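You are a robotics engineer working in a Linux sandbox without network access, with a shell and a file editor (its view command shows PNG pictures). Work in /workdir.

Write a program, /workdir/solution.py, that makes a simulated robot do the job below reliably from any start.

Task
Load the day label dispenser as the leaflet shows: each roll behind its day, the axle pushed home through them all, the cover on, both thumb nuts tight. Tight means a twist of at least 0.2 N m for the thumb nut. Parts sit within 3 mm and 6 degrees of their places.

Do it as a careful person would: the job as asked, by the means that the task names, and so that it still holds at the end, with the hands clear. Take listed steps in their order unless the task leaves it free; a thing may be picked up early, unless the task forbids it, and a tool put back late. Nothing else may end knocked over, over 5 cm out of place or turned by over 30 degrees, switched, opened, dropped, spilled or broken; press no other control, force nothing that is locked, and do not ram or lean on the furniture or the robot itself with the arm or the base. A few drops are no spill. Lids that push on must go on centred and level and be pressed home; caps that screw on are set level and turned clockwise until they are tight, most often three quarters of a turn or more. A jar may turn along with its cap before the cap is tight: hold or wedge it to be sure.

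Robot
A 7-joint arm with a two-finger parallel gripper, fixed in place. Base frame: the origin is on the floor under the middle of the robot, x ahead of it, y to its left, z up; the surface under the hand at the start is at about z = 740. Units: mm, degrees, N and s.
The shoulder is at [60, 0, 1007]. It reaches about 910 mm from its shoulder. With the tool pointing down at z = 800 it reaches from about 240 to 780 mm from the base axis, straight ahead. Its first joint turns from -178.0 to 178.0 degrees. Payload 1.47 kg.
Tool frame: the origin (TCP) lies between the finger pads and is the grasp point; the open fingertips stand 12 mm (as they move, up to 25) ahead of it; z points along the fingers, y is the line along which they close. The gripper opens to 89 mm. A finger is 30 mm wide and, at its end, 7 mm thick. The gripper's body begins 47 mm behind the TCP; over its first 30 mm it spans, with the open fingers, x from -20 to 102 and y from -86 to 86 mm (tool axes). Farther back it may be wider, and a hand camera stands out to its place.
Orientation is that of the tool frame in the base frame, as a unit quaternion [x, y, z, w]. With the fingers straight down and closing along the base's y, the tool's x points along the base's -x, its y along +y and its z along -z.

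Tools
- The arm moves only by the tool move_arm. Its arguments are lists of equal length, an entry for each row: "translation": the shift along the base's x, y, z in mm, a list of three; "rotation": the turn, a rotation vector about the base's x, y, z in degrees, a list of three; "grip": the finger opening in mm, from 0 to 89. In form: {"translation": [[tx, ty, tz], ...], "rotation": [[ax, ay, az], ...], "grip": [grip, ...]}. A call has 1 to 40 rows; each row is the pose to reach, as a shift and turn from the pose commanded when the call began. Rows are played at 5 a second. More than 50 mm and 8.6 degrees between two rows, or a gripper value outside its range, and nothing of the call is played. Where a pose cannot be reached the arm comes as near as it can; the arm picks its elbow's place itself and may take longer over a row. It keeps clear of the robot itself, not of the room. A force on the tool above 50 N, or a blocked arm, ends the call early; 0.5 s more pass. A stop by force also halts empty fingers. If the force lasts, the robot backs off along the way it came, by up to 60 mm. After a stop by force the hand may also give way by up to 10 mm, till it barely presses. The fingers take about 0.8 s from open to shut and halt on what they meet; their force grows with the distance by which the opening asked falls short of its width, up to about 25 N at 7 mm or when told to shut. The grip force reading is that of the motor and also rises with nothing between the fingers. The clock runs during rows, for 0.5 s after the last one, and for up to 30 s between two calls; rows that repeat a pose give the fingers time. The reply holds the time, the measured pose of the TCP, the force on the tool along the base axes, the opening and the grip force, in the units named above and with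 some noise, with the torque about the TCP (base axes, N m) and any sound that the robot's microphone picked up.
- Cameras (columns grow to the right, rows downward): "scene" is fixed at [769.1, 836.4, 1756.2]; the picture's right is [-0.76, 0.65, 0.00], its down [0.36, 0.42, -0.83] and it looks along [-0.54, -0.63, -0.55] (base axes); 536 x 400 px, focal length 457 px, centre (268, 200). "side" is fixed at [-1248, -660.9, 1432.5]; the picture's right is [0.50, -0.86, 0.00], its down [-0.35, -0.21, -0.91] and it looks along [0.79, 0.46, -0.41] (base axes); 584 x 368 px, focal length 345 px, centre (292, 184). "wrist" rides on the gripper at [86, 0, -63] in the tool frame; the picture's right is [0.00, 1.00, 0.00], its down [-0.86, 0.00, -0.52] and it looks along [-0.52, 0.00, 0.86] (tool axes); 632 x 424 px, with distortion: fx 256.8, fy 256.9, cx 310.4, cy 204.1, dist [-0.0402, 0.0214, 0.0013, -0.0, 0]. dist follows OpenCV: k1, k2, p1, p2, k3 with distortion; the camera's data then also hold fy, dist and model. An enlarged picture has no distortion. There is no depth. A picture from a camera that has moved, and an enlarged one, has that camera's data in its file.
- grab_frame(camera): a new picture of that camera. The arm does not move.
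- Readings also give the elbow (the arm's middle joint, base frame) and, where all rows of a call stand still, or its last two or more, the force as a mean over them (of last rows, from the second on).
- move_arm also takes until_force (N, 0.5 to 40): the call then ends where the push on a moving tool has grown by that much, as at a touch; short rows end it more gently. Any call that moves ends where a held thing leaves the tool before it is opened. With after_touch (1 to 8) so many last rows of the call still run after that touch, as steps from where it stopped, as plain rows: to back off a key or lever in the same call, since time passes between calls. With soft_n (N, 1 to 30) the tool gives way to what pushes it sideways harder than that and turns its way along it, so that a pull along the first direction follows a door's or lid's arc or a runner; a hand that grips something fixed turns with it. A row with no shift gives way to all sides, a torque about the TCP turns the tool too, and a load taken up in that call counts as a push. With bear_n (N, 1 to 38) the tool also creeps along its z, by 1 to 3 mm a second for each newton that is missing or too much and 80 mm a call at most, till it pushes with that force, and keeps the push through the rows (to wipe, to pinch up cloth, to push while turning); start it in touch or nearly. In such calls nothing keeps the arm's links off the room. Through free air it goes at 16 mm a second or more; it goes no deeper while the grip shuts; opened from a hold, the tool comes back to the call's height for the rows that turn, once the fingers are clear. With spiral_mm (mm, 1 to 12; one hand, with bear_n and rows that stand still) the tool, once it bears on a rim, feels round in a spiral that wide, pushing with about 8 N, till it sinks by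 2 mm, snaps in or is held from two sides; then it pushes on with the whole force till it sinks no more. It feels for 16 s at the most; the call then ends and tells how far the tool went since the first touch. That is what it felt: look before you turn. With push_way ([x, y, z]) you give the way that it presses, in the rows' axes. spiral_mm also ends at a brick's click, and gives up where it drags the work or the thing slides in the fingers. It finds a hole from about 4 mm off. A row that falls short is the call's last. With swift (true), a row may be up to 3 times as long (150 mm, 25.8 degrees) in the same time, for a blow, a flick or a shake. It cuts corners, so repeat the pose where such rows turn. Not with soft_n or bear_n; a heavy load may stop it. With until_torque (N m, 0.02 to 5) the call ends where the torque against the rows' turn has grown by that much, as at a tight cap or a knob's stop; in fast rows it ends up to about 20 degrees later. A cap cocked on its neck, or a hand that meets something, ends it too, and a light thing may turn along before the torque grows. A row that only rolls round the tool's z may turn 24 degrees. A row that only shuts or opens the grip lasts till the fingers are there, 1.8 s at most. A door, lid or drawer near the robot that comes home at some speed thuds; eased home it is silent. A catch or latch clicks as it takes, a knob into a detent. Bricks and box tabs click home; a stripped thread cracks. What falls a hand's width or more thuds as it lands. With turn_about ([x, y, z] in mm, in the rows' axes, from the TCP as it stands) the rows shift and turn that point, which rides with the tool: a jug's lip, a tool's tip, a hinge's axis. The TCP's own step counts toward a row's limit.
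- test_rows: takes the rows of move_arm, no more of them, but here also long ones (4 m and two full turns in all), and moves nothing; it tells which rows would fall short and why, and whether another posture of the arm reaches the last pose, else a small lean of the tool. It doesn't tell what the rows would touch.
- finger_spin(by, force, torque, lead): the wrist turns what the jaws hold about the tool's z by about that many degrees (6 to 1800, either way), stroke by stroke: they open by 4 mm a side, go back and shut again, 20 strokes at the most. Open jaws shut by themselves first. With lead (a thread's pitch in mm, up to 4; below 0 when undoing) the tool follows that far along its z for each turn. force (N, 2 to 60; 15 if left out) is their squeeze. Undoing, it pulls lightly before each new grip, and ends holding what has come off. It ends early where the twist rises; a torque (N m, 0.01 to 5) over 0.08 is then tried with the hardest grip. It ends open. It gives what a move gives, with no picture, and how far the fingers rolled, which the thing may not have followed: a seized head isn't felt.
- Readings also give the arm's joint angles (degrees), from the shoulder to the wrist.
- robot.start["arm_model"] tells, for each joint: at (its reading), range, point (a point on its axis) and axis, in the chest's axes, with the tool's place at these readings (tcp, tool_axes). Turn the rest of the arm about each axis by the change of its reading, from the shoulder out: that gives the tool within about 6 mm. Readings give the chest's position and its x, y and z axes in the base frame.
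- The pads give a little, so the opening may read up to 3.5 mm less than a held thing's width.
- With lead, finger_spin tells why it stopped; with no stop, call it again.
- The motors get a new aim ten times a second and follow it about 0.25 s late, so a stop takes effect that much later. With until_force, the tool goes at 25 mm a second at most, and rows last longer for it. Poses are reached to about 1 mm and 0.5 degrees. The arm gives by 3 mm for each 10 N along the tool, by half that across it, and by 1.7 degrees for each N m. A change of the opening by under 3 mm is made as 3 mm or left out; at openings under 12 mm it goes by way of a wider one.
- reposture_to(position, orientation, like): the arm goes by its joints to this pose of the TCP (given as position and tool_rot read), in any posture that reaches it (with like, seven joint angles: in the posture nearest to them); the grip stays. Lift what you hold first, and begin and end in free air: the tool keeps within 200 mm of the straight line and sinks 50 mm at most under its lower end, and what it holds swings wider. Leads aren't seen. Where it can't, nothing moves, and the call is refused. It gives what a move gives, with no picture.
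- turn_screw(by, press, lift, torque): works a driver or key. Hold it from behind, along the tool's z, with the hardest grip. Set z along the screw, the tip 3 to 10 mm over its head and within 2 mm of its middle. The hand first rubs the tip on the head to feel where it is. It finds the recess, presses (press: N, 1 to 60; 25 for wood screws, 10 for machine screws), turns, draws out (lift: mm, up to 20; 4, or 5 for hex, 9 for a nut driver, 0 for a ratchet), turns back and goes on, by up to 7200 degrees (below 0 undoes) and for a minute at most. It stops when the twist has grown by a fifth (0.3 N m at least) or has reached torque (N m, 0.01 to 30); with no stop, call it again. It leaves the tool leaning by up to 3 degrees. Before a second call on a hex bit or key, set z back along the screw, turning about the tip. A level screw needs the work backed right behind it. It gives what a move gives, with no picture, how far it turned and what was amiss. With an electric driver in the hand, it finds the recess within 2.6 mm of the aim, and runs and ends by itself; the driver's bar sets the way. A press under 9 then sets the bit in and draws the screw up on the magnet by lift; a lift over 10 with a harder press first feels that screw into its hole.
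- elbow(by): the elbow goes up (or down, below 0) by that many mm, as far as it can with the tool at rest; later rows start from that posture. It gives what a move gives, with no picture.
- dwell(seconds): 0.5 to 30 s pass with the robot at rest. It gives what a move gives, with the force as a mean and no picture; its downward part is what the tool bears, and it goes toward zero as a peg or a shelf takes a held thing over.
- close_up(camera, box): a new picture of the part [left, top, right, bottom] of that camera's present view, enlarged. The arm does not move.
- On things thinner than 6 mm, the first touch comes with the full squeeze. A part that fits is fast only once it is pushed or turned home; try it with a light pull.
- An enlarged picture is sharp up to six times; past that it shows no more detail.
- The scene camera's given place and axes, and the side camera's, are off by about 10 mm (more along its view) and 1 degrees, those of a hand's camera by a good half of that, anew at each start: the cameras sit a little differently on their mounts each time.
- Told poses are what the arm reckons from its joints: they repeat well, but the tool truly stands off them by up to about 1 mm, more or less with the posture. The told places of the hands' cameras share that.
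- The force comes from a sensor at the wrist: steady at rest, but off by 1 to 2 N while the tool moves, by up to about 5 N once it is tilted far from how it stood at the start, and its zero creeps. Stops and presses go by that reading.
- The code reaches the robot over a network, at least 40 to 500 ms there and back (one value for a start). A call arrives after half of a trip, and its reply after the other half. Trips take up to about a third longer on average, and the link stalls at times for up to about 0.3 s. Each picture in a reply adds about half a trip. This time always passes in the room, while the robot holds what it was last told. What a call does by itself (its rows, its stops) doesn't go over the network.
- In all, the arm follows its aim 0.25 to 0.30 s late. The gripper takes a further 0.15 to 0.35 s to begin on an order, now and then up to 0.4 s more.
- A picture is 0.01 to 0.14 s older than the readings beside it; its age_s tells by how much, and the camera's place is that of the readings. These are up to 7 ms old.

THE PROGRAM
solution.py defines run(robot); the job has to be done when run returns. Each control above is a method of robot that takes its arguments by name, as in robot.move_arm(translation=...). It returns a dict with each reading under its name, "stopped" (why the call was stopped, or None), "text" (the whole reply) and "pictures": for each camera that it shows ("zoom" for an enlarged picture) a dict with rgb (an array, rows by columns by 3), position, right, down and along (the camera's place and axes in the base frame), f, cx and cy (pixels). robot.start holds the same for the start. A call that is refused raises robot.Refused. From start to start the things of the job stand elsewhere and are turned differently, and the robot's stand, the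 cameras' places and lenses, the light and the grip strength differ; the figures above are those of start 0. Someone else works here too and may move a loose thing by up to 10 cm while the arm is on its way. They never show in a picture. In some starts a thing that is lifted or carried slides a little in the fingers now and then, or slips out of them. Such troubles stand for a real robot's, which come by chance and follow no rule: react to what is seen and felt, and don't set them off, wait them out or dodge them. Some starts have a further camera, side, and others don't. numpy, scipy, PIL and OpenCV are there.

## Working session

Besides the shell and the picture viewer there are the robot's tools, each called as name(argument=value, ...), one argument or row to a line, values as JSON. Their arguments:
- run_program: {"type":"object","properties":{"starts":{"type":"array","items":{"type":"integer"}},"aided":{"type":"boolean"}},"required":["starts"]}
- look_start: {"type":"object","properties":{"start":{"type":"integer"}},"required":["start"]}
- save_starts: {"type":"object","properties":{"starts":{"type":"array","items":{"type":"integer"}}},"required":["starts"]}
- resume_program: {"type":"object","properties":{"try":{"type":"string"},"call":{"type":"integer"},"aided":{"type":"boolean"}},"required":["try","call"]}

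Start 0 reads:
t: 0.0
position: [55.9, -365.8, 1123.2]
tool_rot: [0.0, 1.0, 0.0, 0.0]
force: [0.0, 0.0, 0.0]
moment: [0.0, 0.0, 0.0]
grip_width: 89.0
grip_force: 0.0
joint angles: [-90.0, -20.7, -0.5, 111.9, -0.2, 88.8, 89.5]
elbow: [60.1, 54.0, 1299.8]
chest position: [0.1, 0.2, 1007.2]
chest axes: [[1.0, 0.0, 0.0], [0.0, 1.0, 0.0], [0.0, 0.0, 1.0]]
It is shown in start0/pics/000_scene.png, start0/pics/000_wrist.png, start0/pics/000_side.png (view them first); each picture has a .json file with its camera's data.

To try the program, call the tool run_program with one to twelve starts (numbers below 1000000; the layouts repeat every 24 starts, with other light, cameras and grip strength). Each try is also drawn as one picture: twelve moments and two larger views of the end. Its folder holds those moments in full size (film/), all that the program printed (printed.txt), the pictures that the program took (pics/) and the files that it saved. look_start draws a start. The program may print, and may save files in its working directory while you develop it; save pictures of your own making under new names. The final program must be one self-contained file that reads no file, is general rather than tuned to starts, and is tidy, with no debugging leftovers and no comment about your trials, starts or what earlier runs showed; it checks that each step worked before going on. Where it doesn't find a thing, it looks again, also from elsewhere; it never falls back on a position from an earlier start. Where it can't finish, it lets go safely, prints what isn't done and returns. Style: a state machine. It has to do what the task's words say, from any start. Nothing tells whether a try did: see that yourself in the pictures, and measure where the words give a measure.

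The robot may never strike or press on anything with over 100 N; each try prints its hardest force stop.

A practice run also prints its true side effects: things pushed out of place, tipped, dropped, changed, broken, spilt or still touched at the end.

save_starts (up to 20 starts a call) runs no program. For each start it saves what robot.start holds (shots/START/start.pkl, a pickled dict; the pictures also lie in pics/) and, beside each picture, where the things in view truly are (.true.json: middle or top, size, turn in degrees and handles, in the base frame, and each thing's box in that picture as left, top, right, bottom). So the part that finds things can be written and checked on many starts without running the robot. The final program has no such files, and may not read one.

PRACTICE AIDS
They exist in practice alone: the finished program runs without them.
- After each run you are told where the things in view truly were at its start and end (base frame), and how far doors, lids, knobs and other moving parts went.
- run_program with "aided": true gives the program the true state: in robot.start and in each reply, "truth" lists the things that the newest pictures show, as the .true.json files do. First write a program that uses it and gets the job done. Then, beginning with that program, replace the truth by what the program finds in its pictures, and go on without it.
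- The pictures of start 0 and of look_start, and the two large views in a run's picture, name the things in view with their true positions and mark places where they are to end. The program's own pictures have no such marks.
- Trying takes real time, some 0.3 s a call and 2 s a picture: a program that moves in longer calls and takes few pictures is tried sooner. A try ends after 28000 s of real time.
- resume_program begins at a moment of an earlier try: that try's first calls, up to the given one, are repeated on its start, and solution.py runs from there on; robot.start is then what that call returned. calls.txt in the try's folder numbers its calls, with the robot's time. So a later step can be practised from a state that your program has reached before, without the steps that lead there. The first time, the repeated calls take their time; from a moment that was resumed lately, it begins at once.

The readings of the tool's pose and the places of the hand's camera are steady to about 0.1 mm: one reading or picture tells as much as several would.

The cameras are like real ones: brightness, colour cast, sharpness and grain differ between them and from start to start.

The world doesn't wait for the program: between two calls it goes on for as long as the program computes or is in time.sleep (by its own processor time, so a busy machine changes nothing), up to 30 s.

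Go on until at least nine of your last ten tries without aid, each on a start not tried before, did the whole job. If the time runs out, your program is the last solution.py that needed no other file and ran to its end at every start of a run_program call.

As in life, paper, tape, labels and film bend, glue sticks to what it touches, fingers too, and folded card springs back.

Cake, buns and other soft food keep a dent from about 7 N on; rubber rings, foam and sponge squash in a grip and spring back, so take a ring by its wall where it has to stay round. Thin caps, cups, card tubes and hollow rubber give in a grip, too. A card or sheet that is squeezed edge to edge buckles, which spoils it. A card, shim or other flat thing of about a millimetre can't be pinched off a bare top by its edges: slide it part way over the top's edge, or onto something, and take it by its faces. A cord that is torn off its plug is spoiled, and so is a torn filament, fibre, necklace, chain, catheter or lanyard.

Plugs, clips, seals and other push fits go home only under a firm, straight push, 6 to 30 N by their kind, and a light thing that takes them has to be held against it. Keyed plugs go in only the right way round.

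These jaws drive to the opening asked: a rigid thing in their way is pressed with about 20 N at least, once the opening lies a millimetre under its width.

```bash
cd /workdir; ls -laR . | head -50; cat start0/pics/*.json; nproc; free -g; python3 -c "import cv2, scipy, numpy; print(cv2.__version__, scipy.__version__, numpy.__version__)"; pip list 2>/dev/null
```

```text
.:
total 16
drwxr-xr-x  4 agent agent 4096 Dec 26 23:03 .
drwxr-xr-x 22 root  root  4096 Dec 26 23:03 ..
drwxr-xr-x  2 agent agent 4096 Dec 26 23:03 pics
drwxr-xr-x  3 agent agent 4096 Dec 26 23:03 start0

./pics:
total 8
drwxr-xr-x 2 agent agent 4096 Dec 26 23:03 .
drwxr-xr-x 4 agent agent 4096 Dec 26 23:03 ..

./start0:
total 12
drwxr-xr-x 3 agent agent 4096 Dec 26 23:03 .
drwxr-xr-x 4 agent agent 4096 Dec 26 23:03 ..
drwxr-xr-x 2 agent agent 4096 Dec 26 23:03 pics

./start0/pics:
total 1044
drwxr-xr-x 2 agent agent   4096 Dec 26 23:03 .
drwxr-xr-x 3 agent agent   4096 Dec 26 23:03 ..
-rw-r--r-- 1 agent agent    196 Jan  1  1970 000_scene.json
-rw-r--r-- 1 agent agent 324124 Jan  1  1970 000_scene.png
-rw-r--r-- 1 agent agent    199 Jan  1  1970 000_side.json
-rw-r--r-- 1 agent agent 356871 Jan  1  1970 000_side.png
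-rw-r--r-- 1 agent agent    271 Jan  1  1970 000_wrist.json
-rw-r--r-- 1 agent agent 359225 Jan  1  1970 000_wrist.png
{"position": [769.1, 836.4, 1756.2], "right": [-0.7605, 0.6494, 0.0], "down": [0.3577, 0.4189, -0.8346], "along": [-0.5419, -0.6347, -0.5509], "f": 457.3, "cx": 268.0, "cy": 200.0, "age_s": 0.082}{"position": [-1248.0, -660.9, 1432.5], "right": [0.5032, -0.8642, 0.0], "down": [-0.3532, -0.2057, -0.9127], "along": [0.7887, 0.4592, -0.4087], "f": 344.9, "cx": 292.0, "cy": 184.0, "age_s": 0.088}{"position": [-29.5, -365.9, 1186.8], "right": [-0.001, 1.0, -0.0016], "down": [0.8556, 0.0016, 0.5177], "along": [0.5177, -0.0008, -0.8556], "f": 256.8, "cx": 310.4, "cy": 204.1, "fy": 256.9, "dist": [-0.0402, 0.0214, 0.0013, -0.0, 0], "model": "radial", "age_s": 0.045}2
               total        used        free      shared  buff/cache   available
Mem:               3           0           3           0           0           3
Swap:              0           0           0
4.12.0 1.16.1 2.3.5
```

View /workdir/start0/pics/000_scene.png

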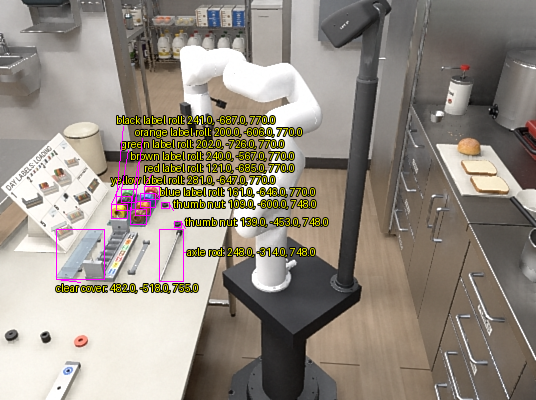

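View /workdir/start0/pics/000_wrist.png

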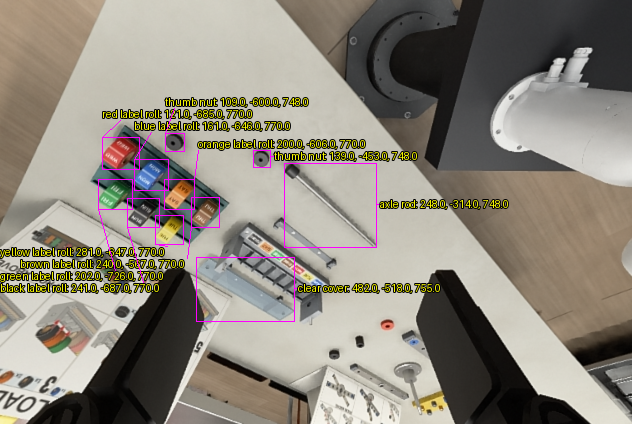

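View /workdir/start0/pics/000_side.png

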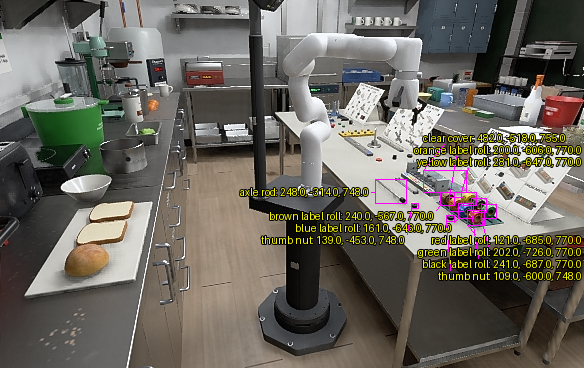

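save_starts(
  starts=[0,1,2,3,4,5,6,7,8,9,10,11],
)

```text
shots/0: start.pkl, pics/000_scene.true.json, pics/000_wrist.true.json, pics/000_side.true.json
shots/1: start.pkl, pics/000_scene.true.json, pics/000_wrist.true.json, pics/000_side.true.json
shots/2: start.pkl, pics/000_scene.true.json, pics/000_wrist.true.json, pics/000_side.true.json
shots/3: start.pkl, pics/000_scene.true.json, pics/000_wrist.true.json, pics/000_side.true.json
shots/4: start.pkl, pics/000_scene.true.json, pics/000_wrist.true.json, pics/000_side.true.json
shots/5: start.pkl, pics/000_scene.true.json, pics/000_wrist.true.json, pics/000_side.true.json
shots/6: start.pkl, pics/000_scene.true.json, pics/000_wrist.true.json, pics/000_side.true.json
shots/7: start.pkl, pics/000_scene.true.json, pics/000_wrist.true.json, pics/000_side.true.json
shots/8: start.pkl, pics/000_scene.true.json, pics/000_wrist.true.json, pics/000_side.true.json
shots/9: start.pkl, pics/000_scene.true.json, pics/000_wrist.true.json, pics/000_side.true.json
shots/10: start.pkl, pics/000_scene.true.json, pics/000_wrist.true.json, pics/000_side.true.json
shots/11: start.pkl, pics/000_scene.true.json, pics/000_wrist.true.json, pics/000_side.true.json
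```

```bash
cd /workdir; ls -R shots/0; cat shots/0/pics/000_wrist.true.json; echo; cat shots/0/pics/000_scene.true.json; python3 -c "
import pickle
s=pickle.load(open('shots/0/start.pkl','rb'))
for k,v in s.items():
    if k=='pictures':
        for c,p in v.items(): print(c,{a:(b if a!='rgb' else b.shape) for a,b in p.items()})
    else: print(k,v)
"
```

```text
shots/0:
pics
start.pkl

shots/0/pics:
000_scene.json
000_scene.png
000_scene.true.json
000_side.json
000_side.png
000_side.true.json
000_wrist.json
000_wrist.png
000_wrist.true.json
{"time_s": 0.0, "things": [{"name": "blue label roll", "centre": [161.0, -646.0, 770.0], "size": [52.0, 52.0, 25.0], "yaw": -45.0, "tilt": 90, "foot_top_z": [742.0, 798.0], "box": [134, 159, 168, 190]}, {"name": "yellow label roll", "centre": [281.0, -647.0, 770.0], "size": [52.0, 52.0, 25.0], "yaw": -45.0, "tilt": 90, "foot_top_z": [742.0, 798.0], "box": [155, 215, 183, 244]}, {"name": "red label roll", "centre": [121.0, -685.0, 770.0], "size": [52.0, 52.0, 25.0], "yaw": -45.0, "tilt": 90, "foot_top_z": [742.0, 798.0], "box": [102, 137, 139, 169]}, {"name": "brown label roll", "centre": [240.0, -567.0, 770.0], "size": [52.0, 52.0, 25.0], "yaw": -45.0, "tilt": 90, "foot_top_z": [742.0, 798.0], "box": [191, 197, 219, 227]}, {"name": "green label roll", "centre": [202.0, -726.0, 770.0], "size": [52.0, 52.0, 25.0], "yaw": -45.0, "tilt": 90, "foot_top_z": [742.0, 798.0], "box": [98, 179, 132, 209]}, {"name": "orange label roll", "centre": [200.0, -606.0, 770.0], "size": [52.0, 52.0, 25.0], "yaw": -45.0, "tilt": 90, "foot_top_z": [742.0, 798.0], "box": [164, 179, 194, 209]}, {"name": "black label roll", "centre": [241.0, -687.0, 770.0], "size": [52.0, 52.0, 25.0], "yaw": -45.0, "tilt": 90, "foot_top_z": [742.0, 798.0], "box": [127, 198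, 159, 227]}, {"name": "axle rod", "centre": [248.0, -314.0, 748.0], "size": [262.0, 22.0, 22.0], "yaw": -136.0, "tilt": 1, "foot_top_z": [734.0, 762.0], "box": [284, 163, 376, 247]}, {"name": "clear cover", "centre": [482.0, -518.0, 755.0], "size": [260.0, 56.0, 6.0], "yaw": -135.0, "tilt": 0, "foot_top_z": [752.0, 758.0], "box": [196, 257, 294, 321]}, {"name": "thumb nut", "centre": [139.0, -453.0, 748.0], "size": [27.0, 27.0, 16.0], "yaw": -171.0, "tilt": 0, "foot_top_z": [740.0, 756.0], "box": [253, 150, 270, 167]}, {"name": "thumb nut", "centre": [109.0, -600.0, 748.0], "size": [27.0, 27.0, 16.0], "yaw": 40.0, "tilt": 0, "foot_top_z": [740.0, 756.0], "box": [165, 133, 184, 151]}]}
{"time_s": 0.0, "things": [{"name": "blue label roll", "centre": [161.0, -646.0, 770.0], "size": [52.0, 52.0, 25.0], "yaw": -45.0, "tilt": 90, "foot_top_z": [742.0, 798.0], "box": [140, 193, 155, 207]}, {"name": "yellow label roll", "centre": [281.0, -647.0, 770.0], "size": [52.0, 52.0, 25.0], "yaw": -45.0, "tilt": 90, "foot_top_z": [742.0, 798.0], "box": [111, 204, 127, 218]}, {"name": "red label roll", "centre": [121.0, -685.0, 770.0], "size": [52.0, 52.0, 25.0], "yaw": -45.0, "tilt": 90, "foot_top_z": [742.0, 798.0], "box": [144, 186, 159, 199]}, {"name": "brown label roll", "centre": [240.0, -567.0, 770.0], "size": [52.0, 52.0, 25.0], "yaw": -45.0, "tilt": 90, "foot_top_z": [742.0, 798.0], "box": [130, 209, 146, 224]}, {"name": "green label roll", "centre": [202.0, -726.0, 770.0], "size": [52.0, 52.0, 25.0], "yaw": -45.0, "tilt": 90, "foot_top_z": [742.0, 798.0], "box": [121, 189, 136, 202]}, {"name": "orange label roll", "centre": [200.0, -606.0, 770.0], "size": [52.0, 52.0, 25.0], "yaw": -45.0, "tilt": 90, "foot_top_z": [742.0, 798.0], "box": [135, 201, 150, 215]}, {"name": "black label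 roll", "centre": [241.0, -687.0, 770.0], "size": [52.0, 52.0, 25.0], "yaw": -45.0, "tilt": 90, "foot_top_z": [742.0, 798.0], "box": [116, 196, 131, 210]}, {"name": "axle rod", "centre": [248.0, -314.0, 748.0], "size": [262.0, 22.0, 22.0], "yaw": -136.0, "tilt": 1, "foot_top_z": [734.0, 762.0], "box": [159, 229, 183, 281]}, {"name": "clear cover", "centre": [482.0, -518.0, 755.0], "size": [260.0, 56.0, 6.0], "yaw": -135.0, "tilt": 0, "foot_top_z": [752.0, 758.0], "box": [56, 229, 104, 279]}, {"name": "thumb nut", "centre": [139.0, -453.0, 748.0], "size": [27.0, 27.0, 16.0], "yaw": -171.0, "tilt": 0, "foot_top_z": [740.0, 756.0], "box": [174, 221, 181, 227]}, {"name": "thumb nut", "centre": [109.0, -600.0, 748.0], "size": [27.0, 27.0, 16.0], "yaw": 40.0, "tilt": 0, "foot_top_z": [740.0, 756.0], "box": [161, 202, 169, 208]}]}stopped None
text t: 0.0
position: [55.9, -365.8, 1123.2]
tool_rot: [0.0, 1.0, 0.0, 0.0]
force: [0.0, 0.0, 0.0]
moment: [0.0, 0.0, 0.0]
grip_width: 89.0
grip_force: 0.0
joint angles: [-90.0, -20.7, -0.5, 111.9, -0.2, 88.8, 89.5]
elbow: [60.1, 54.0, 1299.8]
chest position: [0.1, 0.2, 1007.2]
chest axes: [[1.0, 0.0, 0.0], [0.0, 1.0, 0.0], [0.0, 0.0, 1.0]]
t 0.0
position [55.9, -365.8, 1123.2]
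tool_rot [0.0, 1.0, 0.0, 0.0]
force [0.0, 0.0, 0.0]
moment [0.0, 0.0, 0.0]
grip_width 89.0
grip_force 0.0
joint angles [-90.0, -20.7, -0.5, 111.9, -0.2, 88.8, 89.5]
elbow [60.1, 54.0, 1299.8]
chest position [0.1, 0.2, 1007.2]
chest axes [[1.0, 0.0, 0.0], [0.0, 1.0, 0.0], [0.0, 0.0, 1.0]]
scene {'position': array([ 769.1,  836.4, 1756.2]), 'right': array([-0.7605,  0.6494,  0.    ]), 'down': array([ 0.3577,  0.4189, -0.8346]), 'along': array([-0.5419, -0.6347, -0.5509]), 'f': 457.3, 'cx': 268.0, 'cy': 200.0, 'age_s': 0.082, 'rgb': (400, 536, 3)}
wrist {'position': array([ -29.5, -365.9, 1186.8]), 'right': array([-0.001 ,  1.    , -0.0016]), 'down': array([0.8556, 0.0016, 0.5177]), 'along': array([ 5.177e-01, -8.000e-04, -8.556e-01]), 'f': 256.8, 'cx': 310.4, 'cy': 204.1, 'fy': 256.9, 'dist': array([-0.0402,  0.0214,  0.0013, -0.    ,  0.    ]), 'model': 'radial', 'age_s': 0.045, 'rgb': (424, 632, 3)}
side {'position': array([-1248. ,  -660.9,  1432.5]), 'right': array([ 0.5032, -0.8642,  0.    ]), 'down': array([-0.3532, -0.2057, -0.9127]), 'along': array([ 0.7887,  0.4592, -0.4087]), 'f': 344.9, 'cx': 292.0, 'cy': 184.0, 'age_s': 0.088, 'rgb': (368, 584, 3)}
arm_model {'at': [-90.04, -20.68, -0.46, 111.88, -0.18, 88.79, 89.48], 'range': [[-175.0, 175.0], [-116.0, 118.0], [-175.0, 175.0], [-3.0, 181.0], [-175.0, 175.0], [-95.0, 178.0], [-175.0, 175.0]], 'point': [[60.0, 0.0, 0.0], [60.0, 0.0, 0.0], [60.1, 103.5, 274.1], [59.6, 54.4, 292.7], [56.6, -289.7, 363.0], [56.6, -289.7, 363.0], [55.9, -365.7, 266.0]], 'axis': [[0.0, 0.0, 1.0], [1.0, -0.0007, 0.0], [0.0003, 0.3531, 0.9356], [1.0, -0.0082, 0.0028], [-0.0082, -0.9997, -0.021], [1.0, -0.0082, -0.0003], [-0.0003, -0.0001, -1.0]], 'slides': [False, False, False, False, False, False, False], 'tcp': [55.9, -365.7, 116.2],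 'tool_axes': [[-1.0, -0.0009, 0.0003], [-0.0009, 1.0, -0.0001], [-0.0003, -0.0001, -1.0]]}
```

save_starts(
  starts=[12,13,14,15,16,17,18,19,20,21,22,23],
)

```text
shots/12: start.pkl, pics/000_scene.true.json, pics/000_wrist.true.json, pics/000_side.true.json
shots/13: start.pkl, pics/000_scene.true.json, pics/000_wrist.true.json, pics/000_side.true.json
shots/14: start.pkl, pics/000_scene.true.json, pics/000_wrist.true.json, pics/000_side.true.json
shots/15: start.pkl, pics/000_scene.true.json, pics/000_wrist.true.json, pics/000_side.true.json
shots/16: start.pkl, pics/000_scene.true.json, pics/000_wrist.true.json, pics/000_side.true.json
shots/17: start.pkl, pics/000_scene.true.json, pics/000_wrist.true.json, pics/000_side.true.json
shots/18: start.pkl, pics/000_scene.true.json, pics/000_wrist.true.json, pics/000_side.true.json
shots/19: start.pkl, pics/000_scene.true.json, pics/000_wrist.true.json, pics/000_side.true.json
shots/20: start.pkl, pics/000_scene.true.json, pics/000_wrist.true.json, pics/000_side.true.json
shots/21: start.pkl, pics/000_scene.true.json, pics/000_wrist.true.json, pics/000_side.true.json
shots/22: start.pkl, pics/000_scene.true.json, pics/000_wrist.true.json, pics/000_side.true.json
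shots/23: start.pkl, pics/000_scene.true.json, pics/000_wrist.true.json, pics/000_side.true.json
```

```bash
cd /workdir; mkdir -p tmp; cat > tmp/mont.py <<'E'
import pickle, json, numpy as np, cv2
ims=[]
for i in range(24):
    s=pickle.load(open(f'shots/{i}/start.pkl','rb'))
    p=s['pictures']
    w=p['wrist']
    print(i,s['position'],s['tool_rot'],s['joint angles'],list(p), w['rgb'].shape, w['f'],w['cx'],w['cy'],w.get('dist'), s['chest position'], s['arm_model']['point'][0])
    im=cv2.cvtColor(w['rgb'],cv2.COLOR_RGB2BGR)
    im=cv2.resize(im,(632,424))
    cv2.putText(im,str(i),(10,30),0,1,(0,0,255),2)
    ims.append(im)
for k in range(4):
    a=ims[k*6:k*6+6]
    cv2.imwrite(f'tmp/m{k}.png',np.vstack([np.hstack(a[:3]),np.hstack(a[3:])]))
E
python3 tmp/mont.py
```

```text
0 [55.9, -365.8, 1123.2] [0.0, 1.0, 0.0, 0.0] [-90.0, -20.7, -0.5, 111.9, -0.2, 88.8, 89.5] ['scene', 'wrist', 'side'] (424, 632, 3) 256.8 310.4 204.1 [-0.0402  0.0214  0.0013 -0.      0.    ] [0.1, 0.2, 1007.2] [60.0, 0.0, 0.0]
1 [375.4, -271.2, 1111.6] [-0.002, 1.0, -0.001, 0.0] [-35.2, -11.6, -4.7, 105.5, -1.0, 86.0, 140.0] ['scene', 'wrist', 'side'] (424, 632, 3) 256.8 310.4 204.1 [-0.0402  0.0214  0.0013 -0.      0.    ] [0.0, -0.1, 1007.1] [60.0, 0.0, 0.0]
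2 [224.5, -466.9, 1051.1] [-0.003, 1.0, -0.001, -0.003] [-69.7, 3.0, -0.8, 99.6, -0.3, 77.4, 109.3] ['scene', 'wrist', 'side'] (424, 632, 3) 256.8 310.4 204.1 [-0.0402  0.0214  0.0013 -0.      0.    ] [-0.1, -0.1, 1007.0] [60.0, 0.0, 0.0]
3 [214.5, -402.6, 1104.3] [0.0, 1.0, 0.0, 0.0] [-67.7, -8.8, -1.1, 103.9, -0.2, 84.9, 111.2] ['scene', 'wrist', 'side'] (424, 632, 3) 256.8 310.4 204.1 [-0.0402  0.0214  0.0013 -0.      0.    ] [-0.1, -0.1, 1007.0] [60.0, 0.0, 0.0]
4 [390.6, 125.9, 1068.1] [0.0, 1.0, 0.0, 0.0] [71.6, -33.2, -37.9, 123.1, -19.7, 84.5, -139.5] ['scene', 'wrist', 'side'] (424, 632, 3) 256.8 310.4 204.1 [-0.0402  0.0214  0.0013 -0.      0.    ] [0.1, -0.1, 1007.0] [60.0, 0.0, 0.0]
5 [391.5, -363.0, 1044.2] [-0.001, 1.0, 0.0, 0.0] [-72.8, 2.7, 25.8, 101.4, -1.2, 76.2, 133.2] ['scene', 'wrist', 'side'] (424, 632, 3) 256.8 310.4 204.1 [-0.0402  0.0214  0.0013 -0.      0.    ] [-0.0, 0.1, 1007.1] [60.0, 0.0, 0.0]
6 [344.8, 146.1, 1116.3] [0.0, 1.0, 0.0, 0.0] [63.9, -33.8, -24.9, 119.4, -13.6, 91.9, -137.6] ['scene', 'wrist', 'side'] (424, 632, 3) 256.8 310.4 204.1 [-0.0402  0.0214  0.0013 -0.      0.    ] [-0.0, 0.0, 1007.0] [60.0, 0.0, 0.0]
7 [438.0, -305.8, 1026.3] [-0.001, 1.0, -0.001, 0.0] [-35.7, 1.4, -3.3, 105.5, 0.0, 73.0, 140.9] ['scene', 'wrist', 'side'] (424, 632, 3) 256.8 310.4 204.1 [-0.0402  0.0214  0.0013 -0.      0.    ] [-0.0, -0.1, 1007.0] [60.0, 0.0, 0.0]
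8 [443.6, -131.5, 1054.4] [0.0, 1.0, 0.0, 0.0] [-44.6, -15.7, 22.3, 117.5, 6.1, 77.1, 155.7] ['scene', 'wrist', 'side'] (424, 632, 3) 256.8 310.4 204.1 [-0.0402  0.0214  0.0013 -0.      0.    ] [0.0, -0.1, 1007.1] [60.0, 0.0, 0.0]
9 [265.0, -407.1, 1077.4] [0.001, 1.0, 0.0, 0.0] [-63.2, -4.5, 0.0, 103.9, 0.0, 80.7, 116.8] ['scene', 'wrist', 'side'] (424, 632, 3) 256.8 310.4 204.1 [-0.0402  0.0214  0.0013 -0.      0.    ] [-0.1, -0.1, 1007.0] [60.0, 0.0, 0.0]
10 [478.3, -188.0, 1040.9] [0.0, 1.0, 0.0, 0.0] [-26.1, -4.0, 1.8, 109.3, 0.1, 74.7, 155.7] ['scene', 'wrist', 'side'] (424, 632, 3) 256.8 310.4 204.1 [-0.0402  0.0214  0.0013 -0.      0.    ] [0.1, -0.1, 1006.9] [60.0, 0.0, 0.0]
11 [399.5, -250.7, 1039.9] [0.0, 1.0, 0.0, 0.001] [-38.6, -11.1, 1.9, 116.8, 0.4, 74.3, 143.3] ['scene', 'wrist', 'side'] (424, 632, 3) 256.8 310.4 204.1 [-0.0402  0.0214  0.0013 -0.      0.    ] [-0.1, 0.1, 1007.1] [60.0, 0.0, 0.0]
12 [287.4, -423.0, 1028.7] [0.0, 1.0, 0.0, 0.0] [-60.7, 0.3, -1.1, 106.4, 0.0, 73.3, 118.2] ['scene', 'wrist', 'side'] (424, 632, 3) 256.8 310.4 204.1 [-0.0402  0.0214  0.0013 -0.      0.    ] [-0.1, -0.1, 1006.9] [60.0, 0.0, 0.0]
13 [454.3, -124.0, 1054.5] [0.001, 1.0, 0.0, 0.0] [-42.5, -13.9, 22.1, 116.0, 5.3, 77.0, 157.9] ['scene', 'wrist', 'side'] (424, 632, 3) 256.8 310.4 204.1 [-0.0402  0.0214  0.0013 -0.      0.    ] [-0.1, 0.1, 1006.9] [60.0, 0.0, 0.0]
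14 [441.9, -177.0, 1097.0] [0.001, 1.0, 0.0, 0.0] [-48.9, -11.8, 21.2, 107.3, 4.3, 83.8, 151.5] ['scene', 'wrist', 'side'] (424, 632, 3) 256.8 310.4 204.1 [-0.0402  0.0214  0.0013 -0.      0.    ] [0.1, -0.0, 1007.2] [60.0, 0.0, 0.0]
15 [409.6, -259.6, 1077.2] [-0.002, 1.0, 0.0, -0.001] [-39.2, -8.4, 2.5, 107.9, 0.3, 80.5, 142.9] ['scene', 'wrist', 'side'] (424, 632, 3) 256.8 310.4 204.1 [-0.0402  0.0214  0.0013 -0.      0.    ] [0.1, 0.2, 1007.1] [60.0, 0.0, 0.0]
16 [-72.8, -456.8, 1074.0] [0.001, 1.0, -0.002, 0.001] [-105.1, -0.8, -1.1, 100.3, 0.1, 80.3, 73.9] ['scene', 'wrist', 'side'] (424, 632, 3) 256.8 310.4 204.1 [-0.0402  0.0214  0.0013 -0.      0.    ] [-0.3, 0.0, 1007.1] [60.0, 0.0, 0.0]
17 [352.1, -300.7, 1126.3] [-0.001, 1.0, 0.0, 0.0] [-19.8, -11.4, -22.6, 101.9, -4.3, 88.7, 138.0] ['scene', 'wrist', 'side'] (424, 632, 3) 256.8 310.4 204.1 [-0.0402  0.0214  0.0013 -0.      0.    ] [0.2, -0.1, 1007.0] [60.0, 0.0, 0.0]
18 [206.7, -400.3, 1080.0] [0.0, 1.0, 0.0, 0.0] [-69.2, -10.2, -0.5, 109.4, -0.1, 80.8, 110.3] ['scene', 'wrist', 'side'] (424, 632, 3) 256.8 310.4 204.1 [-0.0402  0.0214  0.0013 -0.      0.    ] [0.0, 0.1, 1007.0] [60.0, 0.0, 0.0]
19 [274.3, 319.9, 1084.1] [-0.001, 1.0, 0.0, 0.0] [55.4, -18.1, 0.7, 116.1, 0.2, 82.0, -124.1] ['scene', 'wrist', 'side'] (424, 632, 3) 256.8 310.4 204.1 [-0.0402  0.0214  0.0013 -0.      0.    ] [0.1, -0.0, 1007.0] [60.0, 0.0, 0.0]
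20 [382.0, -261.6, 1080.4] [-0.002, 1.0, 0.0, 0.0] [-36.4, -12.4, -2.3, 111.4, -0.5, 81.0, 141.2] ['scene', 'wrist', 'side'] (424, 632, 3) 256.8 310.4 204.1 [-0.0402  0.0214  0.0013 -0.      0.    ] [0.1, 0.0, 1007.1] [60.0, 0.0, 0.0]
21 [-118.1, -383.9, 1087.5] [0.0, 1.0, 0.0, 0.0] [-115.2, -10.7, 0.3, 108.5, 0.0, 82.1, 65.1] ['scene', 'wrist', 'side'] (424, 632, 3) 256.8 310.4 204.1 [-0.0402  0.0214  0.0013 -0.      0.    ] [0.0, -0.1, 1007.1] [60.0, 0.0, 0.0]
22 [265.0, -300.2, 1020.9] [0.0, 1.0, 0.0, 0.0] [-56.3, -22.2, 0.5, 129.9, 0.2, 72.3, 124.1] ['scene', 'wrist', 'side'] (424, 632, 3) 256.8 310.4 204.1 [-0.0402  0.0214  0.0013 -0.      0.    ] [-0.0, -0.1, 1006.9] [60.0, 0.0, 0.0]
23 [469.6, -112.7, 1120.9] [0.0, 1.0, 0.0, -0.001] [-49.9, -11.2, 30.3, 101.8, 5.6, 88.0, 159.7] ['scene', 'wrist', 'side'] (424, 632, 3) 256.8 310.4 204.1 [-0.0402  0.0214  0.0013 -0.      0.    ] [0.0, -0.1, 1006.9] [60.0, 0.0, 0.0]
```

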